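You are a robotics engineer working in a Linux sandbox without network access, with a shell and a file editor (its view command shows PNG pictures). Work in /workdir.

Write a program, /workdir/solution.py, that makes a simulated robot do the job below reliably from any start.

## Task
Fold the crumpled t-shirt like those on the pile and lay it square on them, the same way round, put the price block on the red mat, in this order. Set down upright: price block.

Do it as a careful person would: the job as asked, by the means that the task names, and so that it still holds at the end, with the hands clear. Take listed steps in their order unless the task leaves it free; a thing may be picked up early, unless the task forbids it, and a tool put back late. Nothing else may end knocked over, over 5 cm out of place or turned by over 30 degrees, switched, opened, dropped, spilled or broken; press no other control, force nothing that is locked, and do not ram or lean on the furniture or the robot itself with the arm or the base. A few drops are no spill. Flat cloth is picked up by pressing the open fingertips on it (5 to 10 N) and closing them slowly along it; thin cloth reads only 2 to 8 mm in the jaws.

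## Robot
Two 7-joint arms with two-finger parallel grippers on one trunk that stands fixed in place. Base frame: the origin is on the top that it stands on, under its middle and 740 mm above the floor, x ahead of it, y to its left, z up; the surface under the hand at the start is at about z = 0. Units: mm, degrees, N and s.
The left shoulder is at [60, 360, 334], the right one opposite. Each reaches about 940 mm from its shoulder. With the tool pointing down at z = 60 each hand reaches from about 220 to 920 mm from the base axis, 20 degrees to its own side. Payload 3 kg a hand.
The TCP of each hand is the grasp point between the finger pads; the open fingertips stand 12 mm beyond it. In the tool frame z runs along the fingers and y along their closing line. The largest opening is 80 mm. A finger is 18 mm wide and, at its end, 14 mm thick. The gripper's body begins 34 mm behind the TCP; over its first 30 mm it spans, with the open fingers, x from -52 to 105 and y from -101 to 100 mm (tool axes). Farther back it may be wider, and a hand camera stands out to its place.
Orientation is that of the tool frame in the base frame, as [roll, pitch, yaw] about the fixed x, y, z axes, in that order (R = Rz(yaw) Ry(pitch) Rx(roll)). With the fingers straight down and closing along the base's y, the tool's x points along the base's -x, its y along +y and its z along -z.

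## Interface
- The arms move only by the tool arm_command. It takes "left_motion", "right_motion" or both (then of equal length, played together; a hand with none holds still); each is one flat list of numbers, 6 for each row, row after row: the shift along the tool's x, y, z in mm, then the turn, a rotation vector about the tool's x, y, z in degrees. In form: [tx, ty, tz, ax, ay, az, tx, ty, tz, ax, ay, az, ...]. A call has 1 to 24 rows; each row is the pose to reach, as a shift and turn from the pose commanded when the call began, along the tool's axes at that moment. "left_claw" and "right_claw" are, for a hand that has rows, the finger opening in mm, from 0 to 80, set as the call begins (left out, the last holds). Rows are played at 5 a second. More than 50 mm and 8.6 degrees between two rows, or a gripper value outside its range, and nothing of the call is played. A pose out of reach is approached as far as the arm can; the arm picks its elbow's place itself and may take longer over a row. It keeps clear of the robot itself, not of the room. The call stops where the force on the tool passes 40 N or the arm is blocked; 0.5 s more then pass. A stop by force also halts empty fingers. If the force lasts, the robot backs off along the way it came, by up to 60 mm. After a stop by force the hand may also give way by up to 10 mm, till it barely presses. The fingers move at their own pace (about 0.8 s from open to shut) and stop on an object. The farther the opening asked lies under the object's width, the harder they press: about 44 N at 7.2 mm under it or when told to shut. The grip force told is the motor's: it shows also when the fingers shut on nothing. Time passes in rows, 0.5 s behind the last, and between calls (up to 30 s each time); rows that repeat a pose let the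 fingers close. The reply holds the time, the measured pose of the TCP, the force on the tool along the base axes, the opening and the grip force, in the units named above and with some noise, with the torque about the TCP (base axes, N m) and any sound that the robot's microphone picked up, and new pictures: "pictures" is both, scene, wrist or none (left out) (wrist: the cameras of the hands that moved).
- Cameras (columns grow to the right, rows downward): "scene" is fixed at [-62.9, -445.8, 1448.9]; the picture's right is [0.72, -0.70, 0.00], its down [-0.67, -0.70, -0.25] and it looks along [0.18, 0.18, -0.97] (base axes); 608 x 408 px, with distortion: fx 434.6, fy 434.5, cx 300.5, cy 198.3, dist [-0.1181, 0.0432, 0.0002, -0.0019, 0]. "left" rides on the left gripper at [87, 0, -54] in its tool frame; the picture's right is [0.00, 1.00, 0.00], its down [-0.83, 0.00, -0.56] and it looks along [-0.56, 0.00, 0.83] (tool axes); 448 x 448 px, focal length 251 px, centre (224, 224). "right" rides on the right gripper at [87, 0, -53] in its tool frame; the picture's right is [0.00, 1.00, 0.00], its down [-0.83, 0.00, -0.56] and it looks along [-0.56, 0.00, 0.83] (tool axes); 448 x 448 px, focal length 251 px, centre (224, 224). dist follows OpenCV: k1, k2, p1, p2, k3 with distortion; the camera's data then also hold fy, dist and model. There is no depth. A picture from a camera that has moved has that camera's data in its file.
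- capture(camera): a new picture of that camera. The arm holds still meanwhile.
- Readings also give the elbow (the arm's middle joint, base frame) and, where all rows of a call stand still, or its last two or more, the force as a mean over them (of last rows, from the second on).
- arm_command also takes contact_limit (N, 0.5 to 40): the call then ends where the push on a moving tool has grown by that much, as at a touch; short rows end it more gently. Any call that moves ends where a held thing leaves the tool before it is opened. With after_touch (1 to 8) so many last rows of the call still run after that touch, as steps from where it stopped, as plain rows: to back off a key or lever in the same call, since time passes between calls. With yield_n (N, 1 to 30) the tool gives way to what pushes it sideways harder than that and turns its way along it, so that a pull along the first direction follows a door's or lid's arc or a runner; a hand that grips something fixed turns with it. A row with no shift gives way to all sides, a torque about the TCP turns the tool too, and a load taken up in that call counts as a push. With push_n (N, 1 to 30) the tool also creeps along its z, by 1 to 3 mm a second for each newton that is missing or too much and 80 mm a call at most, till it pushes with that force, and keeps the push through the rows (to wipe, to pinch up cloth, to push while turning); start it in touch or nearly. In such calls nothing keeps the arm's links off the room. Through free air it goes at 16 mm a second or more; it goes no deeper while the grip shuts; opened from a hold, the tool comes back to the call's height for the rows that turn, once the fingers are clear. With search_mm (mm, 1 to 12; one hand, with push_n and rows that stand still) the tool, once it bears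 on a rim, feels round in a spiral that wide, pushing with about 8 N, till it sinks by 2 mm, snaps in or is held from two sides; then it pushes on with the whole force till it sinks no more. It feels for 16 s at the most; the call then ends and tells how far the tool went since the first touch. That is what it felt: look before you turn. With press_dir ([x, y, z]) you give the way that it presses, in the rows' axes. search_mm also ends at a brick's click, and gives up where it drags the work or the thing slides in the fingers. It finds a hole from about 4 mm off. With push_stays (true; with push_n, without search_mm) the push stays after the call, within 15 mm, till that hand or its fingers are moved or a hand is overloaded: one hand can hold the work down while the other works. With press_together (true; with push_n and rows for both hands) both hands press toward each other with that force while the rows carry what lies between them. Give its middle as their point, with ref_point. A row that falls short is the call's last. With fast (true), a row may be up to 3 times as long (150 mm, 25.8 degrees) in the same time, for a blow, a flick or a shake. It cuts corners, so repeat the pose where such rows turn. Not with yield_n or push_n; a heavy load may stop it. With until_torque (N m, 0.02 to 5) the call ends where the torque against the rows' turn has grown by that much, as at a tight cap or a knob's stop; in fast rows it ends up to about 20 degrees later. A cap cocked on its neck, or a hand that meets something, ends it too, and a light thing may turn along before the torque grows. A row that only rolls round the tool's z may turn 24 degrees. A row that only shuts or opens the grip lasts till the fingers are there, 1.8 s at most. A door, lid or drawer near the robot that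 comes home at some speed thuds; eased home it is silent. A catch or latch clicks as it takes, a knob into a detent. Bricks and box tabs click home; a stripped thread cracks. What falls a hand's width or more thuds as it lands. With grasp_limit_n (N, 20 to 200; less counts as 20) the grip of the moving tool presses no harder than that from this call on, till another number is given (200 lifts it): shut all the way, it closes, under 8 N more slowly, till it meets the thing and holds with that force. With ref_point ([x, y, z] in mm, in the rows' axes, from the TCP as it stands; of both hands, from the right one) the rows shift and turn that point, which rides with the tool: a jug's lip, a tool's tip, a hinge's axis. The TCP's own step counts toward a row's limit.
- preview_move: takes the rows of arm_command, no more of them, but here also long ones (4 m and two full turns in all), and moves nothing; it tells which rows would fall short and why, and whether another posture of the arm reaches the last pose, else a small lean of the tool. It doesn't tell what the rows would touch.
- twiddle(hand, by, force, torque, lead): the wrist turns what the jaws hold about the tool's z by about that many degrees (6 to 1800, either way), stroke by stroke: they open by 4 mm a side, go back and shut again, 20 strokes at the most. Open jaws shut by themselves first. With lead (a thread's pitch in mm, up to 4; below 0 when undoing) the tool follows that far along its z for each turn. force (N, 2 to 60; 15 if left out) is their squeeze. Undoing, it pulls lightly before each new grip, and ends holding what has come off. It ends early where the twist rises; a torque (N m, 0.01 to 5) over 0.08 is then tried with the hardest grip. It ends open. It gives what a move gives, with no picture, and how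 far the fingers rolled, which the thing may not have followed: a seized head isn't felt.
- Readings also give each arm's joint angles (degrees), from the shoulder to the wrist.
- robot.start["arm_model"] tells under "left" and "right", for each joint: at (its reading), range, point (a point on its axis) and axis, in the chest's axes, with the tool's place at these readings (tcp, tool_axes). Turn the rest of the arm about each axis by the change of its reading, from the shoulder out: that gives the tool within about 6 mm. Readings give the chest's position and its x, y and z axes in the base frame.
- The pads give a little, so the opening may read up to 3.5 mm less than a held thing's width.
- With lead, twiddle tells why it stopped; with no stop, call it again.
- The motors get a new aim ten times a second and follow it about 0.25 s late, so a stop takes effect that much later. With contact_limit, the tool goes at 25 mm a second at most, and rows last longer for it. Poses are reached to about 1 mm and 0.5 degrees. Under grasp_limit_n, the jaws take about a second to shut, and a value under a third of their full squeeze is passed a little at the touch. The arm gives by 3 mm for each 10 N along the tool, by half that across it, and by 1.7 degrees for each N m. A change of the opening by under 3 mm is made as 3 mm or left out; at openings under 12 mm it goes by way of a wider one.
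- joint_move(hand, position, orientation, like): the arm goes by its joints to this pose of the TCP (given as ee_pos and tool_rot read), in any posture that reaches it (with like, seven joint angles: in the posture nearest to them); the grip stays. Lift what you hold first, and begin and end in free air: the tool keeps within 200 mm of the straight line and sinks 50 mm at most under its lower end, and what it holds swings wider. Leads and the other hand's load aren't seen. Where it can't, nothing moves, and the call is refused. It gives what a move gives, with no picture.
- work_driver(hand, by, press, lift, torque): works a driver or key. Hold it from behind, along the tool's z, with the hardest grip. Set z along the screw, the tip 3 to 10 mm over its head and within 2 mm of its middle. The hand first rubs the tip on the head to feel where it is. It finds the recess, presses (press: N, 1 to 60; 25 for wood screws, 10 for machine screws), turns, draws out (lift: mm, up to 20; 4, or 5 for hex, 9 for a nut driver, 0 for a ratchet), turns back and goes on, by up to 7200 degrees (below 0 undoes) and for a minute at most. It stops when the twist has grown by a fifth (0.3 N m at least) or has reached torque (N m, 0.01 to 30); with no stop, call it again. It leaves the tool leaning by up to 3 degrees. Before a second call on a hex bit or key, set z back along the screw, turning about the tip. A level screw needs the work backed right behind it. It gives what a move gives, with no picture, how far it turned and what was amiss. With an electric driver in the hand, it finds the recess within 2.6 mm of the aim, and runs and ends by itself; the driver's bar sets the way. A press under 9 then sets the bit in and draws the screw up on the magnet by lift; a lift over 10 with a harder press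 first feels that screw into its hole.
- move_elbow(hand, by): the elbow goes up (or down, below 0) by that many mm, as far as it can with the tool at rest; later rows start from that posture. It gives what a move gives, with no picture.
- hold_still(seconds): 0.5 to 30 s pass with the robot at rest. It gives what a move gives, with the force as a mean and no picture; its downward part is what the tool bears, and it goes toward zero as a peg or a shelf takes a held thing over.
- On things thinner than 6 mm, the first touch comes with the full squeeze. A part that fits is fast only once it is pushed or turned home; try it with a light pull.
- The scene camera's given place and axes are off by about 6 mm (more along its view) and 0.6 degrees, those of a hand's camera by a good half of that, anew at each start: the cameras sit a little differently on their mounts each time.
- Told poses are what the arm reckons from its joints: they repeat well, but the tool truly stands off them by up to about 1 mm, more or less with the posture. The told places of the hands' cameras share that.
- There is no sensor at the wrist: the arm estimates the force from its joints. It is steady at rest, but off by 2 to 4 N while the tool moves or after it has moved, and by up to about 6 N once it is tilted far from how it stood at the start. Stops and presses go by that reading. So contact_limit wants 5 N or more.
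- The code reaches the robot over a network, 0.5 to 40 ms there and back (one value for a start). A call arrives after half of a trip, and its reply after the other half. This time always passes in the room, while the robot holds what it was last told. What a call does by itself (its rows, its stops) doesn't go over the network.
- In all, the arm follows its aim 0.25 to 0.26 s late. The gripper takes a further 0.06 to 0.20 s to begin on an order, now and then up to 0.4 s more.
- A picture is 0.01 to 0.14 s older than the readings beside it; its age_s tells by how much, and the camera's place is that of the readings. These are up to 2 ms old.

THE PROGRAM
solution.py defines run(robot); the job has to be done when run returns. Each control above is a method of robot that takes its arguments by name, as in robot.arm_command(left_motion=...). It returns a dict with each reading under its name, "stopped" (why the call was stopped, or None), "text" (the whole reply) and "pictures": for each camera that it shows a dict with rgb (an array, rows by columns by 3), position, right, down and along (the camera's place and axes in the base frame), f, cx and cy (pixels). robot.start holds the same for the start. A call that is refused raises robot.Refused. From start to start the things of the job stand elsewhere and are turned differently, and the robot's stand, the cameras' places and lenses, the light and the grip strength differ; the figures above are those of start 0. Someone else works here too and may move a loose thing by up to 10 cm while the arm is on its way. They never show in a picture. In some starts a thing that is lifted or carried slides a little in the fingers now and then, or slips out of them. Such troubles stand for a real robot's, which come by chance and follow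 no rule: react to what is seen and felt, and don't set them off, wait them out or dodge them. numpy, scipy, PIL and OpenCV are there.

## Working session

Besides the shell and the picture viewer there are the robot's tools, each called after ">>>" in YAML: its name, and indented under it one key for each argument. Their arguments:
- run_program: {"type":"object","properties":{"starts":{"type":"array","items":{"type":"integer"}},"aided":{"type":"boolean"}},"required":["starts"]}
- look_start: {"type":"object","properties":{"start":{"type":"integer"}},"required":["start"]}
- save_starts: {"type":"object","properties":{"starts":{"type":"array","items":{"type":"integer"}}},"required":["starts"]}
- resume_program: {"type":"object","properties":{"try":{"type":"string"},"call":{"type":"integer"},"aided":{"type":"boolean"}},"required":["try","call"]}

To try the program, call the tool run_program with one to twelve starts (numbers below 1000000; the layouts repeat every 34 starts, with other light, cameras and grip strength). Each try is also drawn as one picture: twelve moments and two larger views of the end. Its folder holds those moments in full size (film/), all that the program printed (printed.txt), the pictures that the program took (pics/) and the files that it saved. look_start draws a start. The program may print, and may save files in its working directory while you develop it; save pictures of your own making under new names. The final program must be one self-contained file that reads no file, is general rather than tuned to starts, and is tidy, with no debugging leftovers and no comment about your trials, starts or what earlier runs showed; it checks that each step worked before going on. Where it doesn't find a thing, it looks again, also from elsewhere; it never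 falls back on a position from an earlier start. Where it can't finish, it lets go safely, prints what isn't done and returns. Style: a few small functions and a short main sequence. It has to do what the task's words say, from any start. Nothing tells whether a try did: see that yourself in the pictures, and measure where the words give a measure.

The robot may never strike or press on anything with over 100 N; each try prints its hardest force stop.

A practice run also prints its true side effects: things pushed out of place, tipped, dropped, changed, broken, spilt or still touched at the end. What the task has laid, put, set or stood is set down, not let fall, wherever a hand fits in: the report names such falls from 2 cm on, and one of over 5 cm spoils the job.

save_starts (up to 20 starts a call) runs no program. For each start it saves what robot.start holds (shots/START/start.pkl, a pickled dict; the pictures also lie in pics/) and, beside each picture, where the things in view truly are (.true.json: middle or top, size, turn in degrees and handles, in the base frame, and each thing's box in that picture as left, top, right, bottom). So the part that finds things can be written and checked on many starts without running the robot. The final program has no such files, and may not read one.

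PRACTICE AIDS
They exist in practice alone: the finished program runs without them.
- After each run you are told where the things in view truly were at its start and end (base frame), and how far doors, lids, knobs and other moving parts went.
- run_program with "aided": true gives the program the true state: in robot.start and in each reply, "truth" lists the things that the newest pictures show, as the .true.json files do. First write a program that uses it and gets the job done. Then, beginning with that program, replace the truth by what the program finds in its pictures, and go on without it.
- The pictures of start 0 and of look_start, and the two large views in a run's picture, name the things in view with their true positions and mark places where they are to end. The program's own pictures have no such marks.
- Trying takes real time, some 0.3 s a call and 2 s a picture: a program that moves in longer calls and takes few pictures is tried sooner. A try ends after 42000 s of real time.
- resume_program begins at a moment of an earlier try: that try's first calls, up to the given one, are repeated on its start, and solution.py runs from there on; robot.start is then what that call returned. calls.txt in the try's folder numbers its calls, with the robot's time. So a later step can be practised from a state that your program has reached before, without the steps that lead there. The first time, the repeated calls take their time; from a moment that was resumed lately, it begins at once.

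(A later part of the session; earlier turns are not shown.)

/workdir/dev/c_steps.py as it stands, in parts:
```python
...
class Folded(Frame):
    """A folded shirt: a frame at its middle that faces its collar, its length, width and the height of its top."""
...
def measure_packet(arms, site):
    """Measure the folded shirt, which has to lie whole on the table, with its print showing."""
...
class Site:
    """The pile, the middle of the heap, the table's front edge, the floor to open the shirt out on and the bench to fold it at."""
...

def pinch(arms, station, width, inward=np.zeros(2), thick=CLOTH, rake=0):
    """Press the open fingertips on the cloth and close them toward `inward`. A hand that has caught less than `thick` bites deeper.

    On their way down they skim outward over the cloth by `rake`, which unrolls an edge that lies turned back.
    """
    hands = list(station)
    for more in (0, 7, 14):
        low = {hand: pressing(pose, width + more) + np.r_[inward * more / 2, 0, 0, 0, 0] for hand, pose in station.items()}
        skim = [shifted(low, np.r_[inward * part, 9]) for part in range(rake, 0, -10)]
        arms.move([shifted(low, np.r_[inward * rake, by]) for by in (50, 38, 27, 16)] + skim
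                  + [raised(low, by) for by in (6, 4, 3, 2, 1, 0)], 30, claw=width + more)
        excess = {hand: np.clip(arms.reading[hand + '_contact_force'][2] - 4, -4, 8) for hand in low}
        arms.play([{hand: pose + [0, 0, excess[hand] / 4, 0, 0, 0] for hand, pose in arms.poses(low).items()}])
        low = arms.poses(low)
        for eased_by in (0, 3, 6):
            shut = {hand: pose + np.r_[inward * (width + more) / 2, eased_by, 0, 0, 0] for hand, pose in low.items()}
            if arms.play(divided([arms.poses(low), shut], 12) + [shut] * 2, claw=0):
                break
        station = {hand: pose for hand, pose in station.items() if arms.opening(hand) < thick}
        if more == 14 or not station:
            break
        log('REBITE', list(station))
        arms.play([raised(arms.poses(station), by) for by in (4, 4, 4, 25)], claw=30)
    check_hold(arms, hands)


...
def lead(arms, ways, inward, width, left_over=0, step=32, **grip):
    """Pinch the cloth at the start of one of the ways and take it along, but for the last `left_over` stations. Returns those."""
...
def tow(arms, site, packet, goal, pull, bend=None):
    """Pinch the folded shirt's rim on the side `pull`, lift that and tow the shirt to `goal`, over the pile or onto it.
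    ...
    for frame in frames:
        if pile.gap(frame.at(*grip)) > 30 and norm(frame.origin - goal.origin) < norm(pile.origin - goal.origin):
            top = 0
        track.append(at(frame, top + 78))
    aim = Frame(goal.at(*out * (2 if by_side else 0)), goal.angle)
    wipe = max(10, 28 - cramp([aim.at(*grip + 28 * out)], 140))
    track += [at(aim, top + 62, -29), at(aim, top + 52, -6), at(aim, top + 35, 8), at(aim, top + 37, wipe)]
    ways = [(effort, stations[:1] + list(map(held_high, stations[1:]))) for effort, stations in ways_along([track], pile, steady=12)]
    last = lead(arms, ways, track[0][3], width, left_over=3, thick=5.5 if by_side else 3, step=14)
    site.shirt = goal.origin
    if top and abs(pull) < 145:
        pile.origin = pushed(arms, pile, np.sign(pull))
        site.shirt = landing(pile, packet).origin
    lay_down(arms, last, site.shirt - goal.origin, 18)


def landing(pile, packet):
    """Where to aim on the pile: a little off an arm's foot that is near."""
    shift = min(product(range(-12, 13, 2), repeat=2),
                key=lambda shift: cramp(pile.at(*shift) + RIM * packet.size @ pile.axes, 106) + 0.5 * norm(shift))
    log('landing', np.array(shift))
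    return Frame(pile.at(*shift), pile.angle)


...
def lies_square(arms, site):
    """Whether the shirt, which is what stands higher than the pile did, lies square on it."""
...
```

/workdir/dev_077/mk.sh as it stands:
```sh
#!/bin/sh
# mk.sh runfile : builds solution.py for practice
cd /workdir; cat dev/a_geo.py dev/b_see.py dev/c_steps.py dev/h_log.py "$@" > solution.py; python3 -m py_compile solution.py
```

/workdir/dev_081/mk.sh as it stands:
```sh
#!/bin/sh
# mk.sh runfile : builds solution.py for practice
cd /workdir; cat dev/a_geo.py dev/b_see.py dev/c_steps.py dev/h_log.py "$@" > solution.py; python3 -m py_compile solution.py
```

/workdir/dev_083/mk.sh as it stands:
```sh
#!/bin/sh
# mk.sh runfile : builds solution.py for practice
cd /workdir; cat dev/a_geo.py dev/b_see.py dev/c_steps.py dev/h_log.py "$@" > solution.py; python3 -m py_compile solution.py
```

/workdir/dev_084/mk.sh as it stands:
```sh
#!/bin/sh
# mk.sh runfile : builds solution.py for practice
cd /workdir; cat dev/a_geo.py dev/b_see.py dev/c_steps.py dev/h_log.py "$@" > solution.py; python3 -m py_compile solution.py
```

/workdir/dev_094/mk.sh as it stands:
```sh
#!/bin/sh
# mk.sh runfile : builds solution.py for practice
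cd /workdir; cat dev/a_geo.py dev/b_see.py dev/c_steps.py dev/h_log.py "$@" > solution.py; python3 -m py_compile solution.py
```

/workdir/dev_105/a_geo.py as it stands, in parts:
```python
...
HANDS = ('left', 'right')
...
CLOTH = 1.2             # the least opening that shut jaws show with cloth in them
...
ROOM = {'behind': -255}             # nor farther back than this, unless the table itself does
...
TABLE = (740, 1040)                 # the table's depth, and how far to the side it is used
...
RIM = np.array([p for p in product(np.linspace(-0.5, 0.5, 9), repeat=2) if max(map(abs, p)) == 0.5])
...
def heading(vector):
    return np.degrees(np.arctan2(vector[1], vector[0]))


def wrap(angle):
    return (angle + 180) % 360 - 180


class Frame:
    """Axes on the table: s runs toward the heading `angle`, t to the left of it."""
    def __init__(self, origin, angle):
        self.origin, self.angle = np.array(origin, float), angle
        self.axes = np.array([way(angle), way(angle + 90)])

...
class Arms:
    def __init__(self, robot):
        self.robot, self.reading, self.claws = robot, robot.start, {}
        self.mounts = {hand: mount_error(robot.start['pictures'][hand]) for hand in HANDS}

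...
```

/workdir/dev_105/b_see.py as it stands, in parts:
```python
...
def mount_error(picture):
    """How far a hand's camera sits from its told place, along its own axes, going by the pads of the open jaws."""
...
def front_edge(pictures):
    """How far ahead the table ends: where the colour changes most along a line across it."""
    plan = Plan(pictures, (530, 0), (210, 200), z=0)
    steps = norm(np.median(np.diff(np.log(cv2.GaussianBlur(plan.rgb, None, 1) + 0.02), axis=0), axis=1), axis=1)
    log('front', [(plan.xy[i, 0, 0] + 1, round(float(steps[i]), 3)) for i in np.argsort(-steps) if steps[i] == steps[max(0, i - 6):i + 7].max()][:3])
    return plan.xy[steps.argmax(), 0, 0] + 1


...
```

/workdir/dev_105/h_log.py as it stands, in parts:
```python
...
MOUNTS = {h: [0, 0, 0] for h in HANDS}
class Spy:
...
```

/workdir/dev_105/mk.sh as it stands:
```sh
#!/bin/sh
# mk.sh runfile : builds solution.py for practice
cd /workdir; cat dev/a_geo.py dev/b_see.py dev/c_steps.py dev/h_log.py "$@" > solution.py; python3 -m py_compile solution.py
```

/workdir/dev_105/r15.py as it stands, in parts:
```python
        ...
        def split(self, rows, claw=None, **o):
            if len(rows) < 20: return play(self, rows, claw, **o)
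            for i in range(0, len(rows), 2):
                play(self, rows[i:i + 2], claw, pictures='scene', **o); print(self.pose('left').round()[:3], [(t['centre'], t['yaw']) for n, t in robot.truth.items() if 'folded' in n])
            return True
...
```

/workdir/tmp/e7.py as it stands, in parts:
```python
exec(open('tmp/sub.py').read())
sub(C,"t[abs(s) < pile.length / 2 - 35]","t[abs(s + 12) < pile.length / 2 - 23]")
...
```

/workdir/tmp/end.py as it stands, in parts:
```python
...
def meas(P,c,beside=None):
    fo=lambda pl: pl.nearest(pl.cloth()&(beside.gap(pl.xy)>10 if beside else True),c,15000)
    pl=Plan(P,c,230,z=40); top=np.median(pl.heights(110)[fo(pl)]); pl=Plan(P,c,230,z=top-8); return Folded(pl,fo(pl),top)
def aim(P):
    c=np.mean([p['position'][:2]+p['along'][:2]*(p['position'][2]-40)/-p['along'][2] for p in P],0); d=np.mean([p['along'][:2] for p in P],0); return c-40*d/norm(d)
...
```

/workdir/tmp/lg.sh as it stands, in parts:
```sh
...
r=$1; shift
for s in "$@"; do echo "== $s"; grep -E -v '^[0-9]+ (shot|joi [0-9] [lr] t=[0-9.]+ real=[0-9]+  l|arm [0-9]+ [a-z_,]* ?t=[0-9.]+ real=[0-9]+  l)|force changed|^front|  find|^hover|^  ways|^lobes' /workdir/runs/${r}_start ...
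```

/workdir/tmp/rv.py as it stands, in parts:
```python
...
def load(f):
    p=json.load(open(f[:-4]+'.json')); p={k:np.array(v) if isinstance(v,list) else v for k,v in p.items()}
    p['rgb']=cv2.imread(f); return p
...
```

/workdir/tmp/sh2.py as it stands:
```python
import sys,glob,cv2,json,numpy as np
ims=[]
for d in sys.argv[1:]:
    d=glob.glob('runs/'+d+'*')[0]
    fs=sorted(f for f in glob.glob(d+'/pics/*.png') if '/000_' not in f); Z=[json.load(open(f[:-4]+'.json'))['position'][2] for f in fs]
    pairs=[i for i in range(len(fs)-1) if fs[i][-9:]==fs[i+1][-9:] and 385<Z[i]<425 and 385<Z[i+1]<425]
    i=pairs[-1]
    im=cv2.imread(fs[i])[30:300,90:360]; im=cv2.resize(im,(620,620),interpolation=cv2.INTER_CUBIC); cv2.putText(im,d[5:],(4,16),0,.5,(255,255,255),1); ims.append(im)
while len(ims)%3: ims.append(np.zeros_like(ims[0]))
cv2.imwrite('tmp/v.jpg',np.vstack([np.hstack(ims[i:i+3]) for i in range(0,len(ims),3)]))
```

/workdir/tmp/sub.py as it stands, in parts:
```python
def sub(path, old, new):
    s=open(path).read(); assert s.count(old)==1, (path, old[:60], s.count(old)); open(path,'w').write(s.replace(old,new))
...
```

View /workdir/tmp/v.jpg

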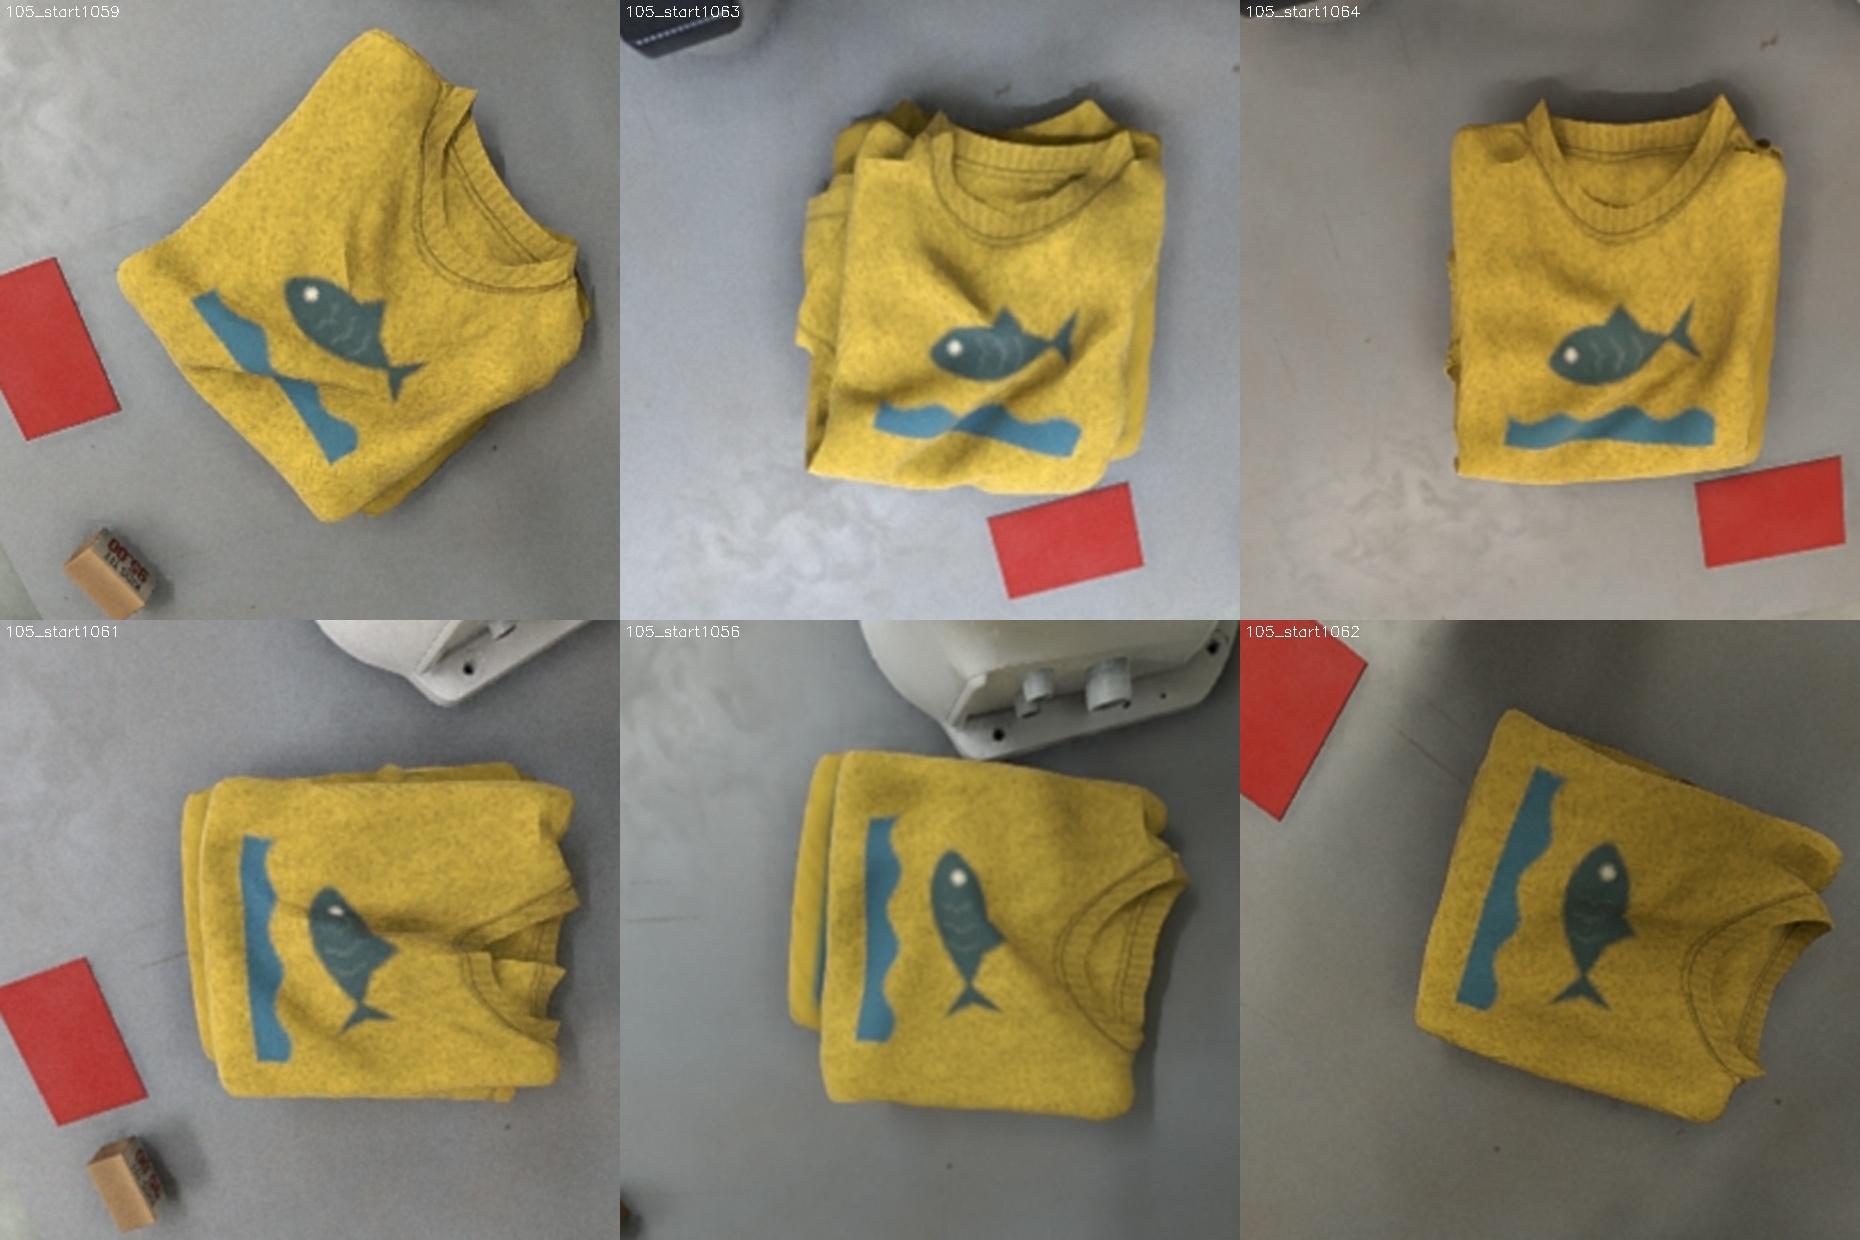

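```bash
cd /workdir && cat > tmp/mkres.py <<'EOF'
# mkres.py RUN_startN : writes dev/r18.py, which redoes the last pull of that try; prints the call to resume at
exec(open('tmp/end.py').read().split("ims=[]")[0])
d=glob.glob('runs/'+sys.argv[1]+'*')[0]
fs=sorted(f for f in glob.glob(d+'/pics/*.png') if '/000_' not in f); Z=[json.load(open(f[:-4]+'.json'))['position'][2] for f in fs]
mo={h:mount_error(load(d+'/pics/000_%s.png'%h)) for h in HANDS}
def ld(f):
    p=load(f); p['position']=p['position']+mo['left' if 'left' in f else 'right']@np.array([p['right'],p['down'],p['along']]); return p
pairs=[]; i=0; idx=[]
while i<len(fs)-1:
    if fs[i][-9:]==fs[i+1][-9:] and 385<Z[i]<425 and 385<Z[i+1]<425: pairs.append([ld(f) for f in fs[i:i+2]]); idx.append(i); i+=1
    i+=1
pile=meas(pairs[0],aim(pairs[0]))
for P in pairs[1:-1]:
    if norm(aim(P)-pile.origin)<110: pile=meas(P,pile.origin)
pk=meas(pairs[-2],aim(pairs[-2]),pile)
front=front_edge([ld(f) for f in fs[2:4]])
caps=[int(l.split()[0]) for l in open(d+'/calls.txt') if 'capture' in l]
assert len(caps)==len(fs),(len(caps),len(fs))
open('dev/r18.py','w').write(f'''

def run(robot):
    MOUNTS.update({ {h:m.round(2).tolist() for h,m in mo.items()} })
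    robot = Spy(robot)
    arms = Arms(robot)
    site = Site.__new__(Site)
    site.front, site.blocks, site.draped = {float(front)}, [], False
    ROOM['behind'] = min(ROOM['behind'], site.front - TABLE[0] + 15)
    pile = site.pile = Folded.__new__(Folded)
    Frame.__init__(pile, {pile.origin.round(1).tolist()}, {float(pile.angle):.2f})
    pile.length, pile.width = pile.size = np.array({pile.size.round(1).tolist()})
    pile.top, pile.print_area = {float(pile.top):.1f}, {pile.print_area}
    pile.rim = pile.origin + RIM * pile.size @ pile.axes
    site.shirt = np.array({pk.origin.round(1).tolist()})
    try:
        packet = measure_packet(arms, site)
        pull = wrap(heading(site.pile.origin - packet.origin) - site.pile.angle)
        tow(arms, site, packet, landing(site.pile, packet), pull)
        print(lies_square(arms, site))
    except Failed as failure:
        print(failure)
''')
print(d,'resume at',caps[idx[-2]+1],'pull',round(wrap(heading(pile.origin-pk.origin)-pile.angle)),'front',front)
EOF
python3 tmp/mkres.py 105_start1057 && python3 - <<'EOF'
exec(open('tmp/sub.py').read())
sub(C,"thick=5.5 if by_side else 3","thick=6.6 if by_side else 3")
EOF
sh dev/mk.sh dev/r18.py; diff -q dev/a_geo.py dev_105/a_geo.py
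```

```text
runs/105_start1057 resume at 143 pull -112 front 675.0
```

>>> resume_program:
  try: "105_start1057"
  call: 143

```text
start 1057: the program ran to its end; ended at 299 s after 27 calls; force stops 0; side effects: none; picture: runs/107_start1057/film.png
truly, at the start (base frame, mm): yellow t-shirt middle [166.0, -113.0, 28.0], its own corners (two of the hem, then the upper outer ends) [[109.0, -80.0, 2.0], [114.0, -171.0, 2.0], [137.0, -206.0, 1.0], [145.0, -22.0, 1.0]], the middle of its top edge [256.0, -159.0, 2.0], 20% lying open; price block middle [132.0, -719.0, 17.0], turned -151.0 degrees; red mat top [25.0, -575.0, 3.0], turned -90.0 degrees
truly, at the end (base frame, mm): yellow t-shirt middle [315.0, -500.0, 55.0], its own corners (two of the hem, then the upper outer ends) [[412.0, -490.0, 51.0], [393.0, -553.0, 54.0], [297.0, -518.0, 51.0], [314.0, -457.0, 50.0]], the middle of its top edge [413.0, -536.0, 51.0], 27% lying open; price block middle [132.0, -719.0, 17.0], turned -151.0 degrees; red mat top [25.0, -575.0, 3.0], turned -90.0 degrees; folded yellow t-shirt middle [318.0, -515.0, 31.0], turned -109.0 degrees; folded yellow t-shirt middle [327.0, -513.0, 10.0], turned -111.0 degrees
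True
```

```bash
cd /workdir && cut -c1-150 runs/107_start1057/log.txt | sed -n 1,45p; python3 tmp/sh2.py 107_start1057 105_start1057
```

```text
1 joi 0 r t=255.4 real=1  l(330 640 480) F-2 o79.8 j-37,0,135,-11 r(543 -324 330) F0 o79.8 j-1,-4,118,3
2 shot right []
3 joi 0 r t=257.1 real=3  l(330 640 480) F-2 o79.8 j-37,0,135,-11 r(556 -246 330) F0 o79.8 j2,0,113,5
4 shot right []
folded [ 515. -279.] -18.4 212x187 top 26
landing [0 0]
draw -112 [-19. -50.] 65
  ways [('r', 27, 5), ('r', 28, 5), ('l', 257, 193)] 
5 joi 0 r t=263.2 real=8  l(330 640 480) F-2 o79.8 j-37,0,135,-11 r(460 -345 122) F0 o79.8 j2,-1,151,22
7 arm 11  t=265.9 real=26  l(330 640 480) F-2 o79.8 j-37,0,135,-11 r(462 -344 19) F3 o65.8 j21,3,147,35
8 arm 1  t=266.7 real=37  l(330 640 480) F-2 o79.8 j-37,0,135,-11 r(462 -344 19) F2 o65.8 j21,4,147,35
9 arm 5  t=268.2 real=57  l(330 640 480) F-2 o79.8 j-37,0,135,-11 r(484 -320 21) F8 o6.2 j23,4,143,33
REBITE ['right']
10 arm 4  t=269.5 real=73  l(330 640 480) F-2 o79.8 j-37,0,135,-11 r(482 -319 42) F-2 o30.2 j18,3,145,31
11 arm 11  t=272.2 real=95  l(330 640 480) F-1 o79.8 j-37,0,135,-11 r(464 -343 20) F2 o72.2 j21,2,146,36
12 arm 1  t=273.0 real=102  l(330 640 480) F-1 o79.8 j-37,0,135,-11 r(464 -343 20) F2 o72.2 j21,2,146,36
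13 arm 6  t=274.7 real=129  l(330 640 480) F0 o79.8 j-37,0,135,-11 r(487 -315 21) F4 o5.6 j23,2,142,34
REBITE ['right']
14 arm 4  t=276.0 real=145  l(330 640 480) F0 o79.8 j-37,0,135,-11 r(487 -315 45) F0 o30.5 j19,1,144,31
15 arm 11  t=278.7 real=187  l(330 640 480) F-1 o79.8 j-37,0,135,-11 r(466 -340 19) F1 o79.0 j21,3,146,35
16 arm 1  t=279.4 real=207  l(330 640 480) F-1 o79.8 j-37,0,135,-11 r(466 -340 19) F2 o79.0 j21,3,146,35
17 arm 6  t=281.2 real=246  l(330 640 480) F-1 o79.8 j-37,0,135,-11 r(491 -310 20) F5 o5.3 j23,2,142,35
leans [-13]
18 arm 24  t=286.5 real=325  l(330 640 480) F-1 o79.8 j-37,0,135,-11 r(324 -503 107) F0 o5.3 j-6,-23,165,-1
19 arm 3  t=287.6 real=345  l(330 640 480) F-1 o79.8 j-37,0,135,-11 r(300 -531 97) F-1 o5.3 j-5,-27,166,-3
20 shot right []
pushed 1432 [3.]
landing [0 0]
21 arm 4  t=289.0 real=367  l(330 640 480) F-1 o79.8 j-37,0,135,-11 r(276 -561 70) F-1 o5.3 j1,-30,165,1
22 arm 8  t=291.6 real=410  l(330 640 480) F-1 o79.8 j-37,0,135,-11 r(269 -583 110) F-2 o28.3 j-7,-32,164,-8
23 arm 4  t=293.0 real=411  l(330 640 480) F-1 o79.8 j-37,0,135,-11 r(269 -582 180) F-2 o79.8 j-22,-30,162,-15
24 joi 0 r t=297.9 real=415  l(330 640 480) F-1 o79.8 j-37,0,135,-11 r(311 -565 330) F-2 o79.8 j-29,0,145,1
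25 shot right []
26 joi 0 r t=299.2 real=416  l(330 640 480) F-1 o79.8 j-37,0,135,-11 r(368 -508 330) F-1 o79.8 j-26,-2,143,3
27 shot right []
folded [ 319. -503.] -14.7 216x196 top 66
square [-102.  -81.] [ 99. 100.]
```

View /workdir/tmp/v.jpg

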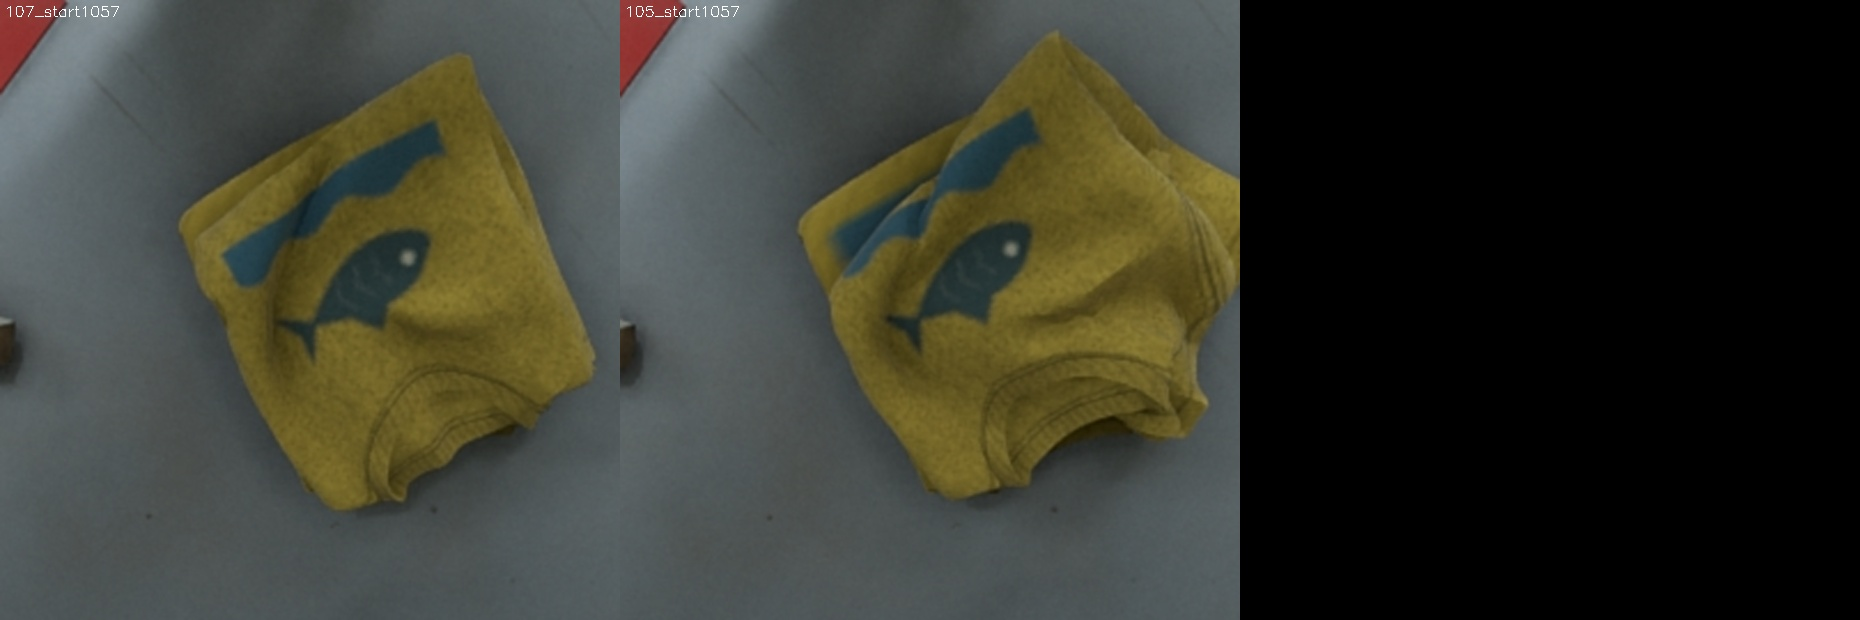

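```bash
cd /workdir && python3 tmp/mkres.py 077_start454 && sh dev/mk.sh dev/r18.py
```

```text
runs/077_start454 resume at 170 pull -103 front 519.0
```

>>> resume_program:
  try: "077_start454"
  call: 170

```text
start 454: the program ran to its end; ended at 369 s after 33 calls; force stops 0; side effects: none; picture: runs/108_start454/film.png
truly, at the start (base frame, mm): yellow t-shirt middle [315.0, -203.0, 28.0], its own corners (two of the hem, then the upper outer ends) [[366.0, -245.0, 2.0], [375.0, -153.0, 2.0], [358.0, -116.0, 1.0], [322.0, -296.0, 1.0]], the middle of its top edge [232.0, -144.0, 2.0], 20% lying open; price block middle [436.0, 358.0, 17.0], turned -60.0 degrees; red mat top [425.0, 225.0, 3.0], turned 90.0 degrees; folded yellow t-shirt middle [273.0, 151.0, 31.0], turned 83.0 degrees; folded yellow t-shirt middle [263.0, 155.0, 10.0], turned 80.0 degrees
truly, at the end (base frame, mm): yellow t-shirt middle [267.0, 95.0, 45.0], its own corners (two of the hem, then the upper outer ends) [[283.0, -48.0, 6.0], [161.0, 33.0, 23.0], [233.0, 128.0, 50.0], [303.0, 17.0, 11.0]], the middle of its top edge [181.0, 147.0, 43.0], 33% lying open; price block middle [436.0, 358.0, 17.0], turned -60.0 degrees; red mat top [425.0, 225.0, 3.0], turned 90.0 degrees; folded yellow t-shirt middle [273.0, 151.0, 31.0], turned 83.0 degrees; folded yellow t-shirt middle [263.0, 155.0, 10.0], turned 80.0 degrees
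False
```

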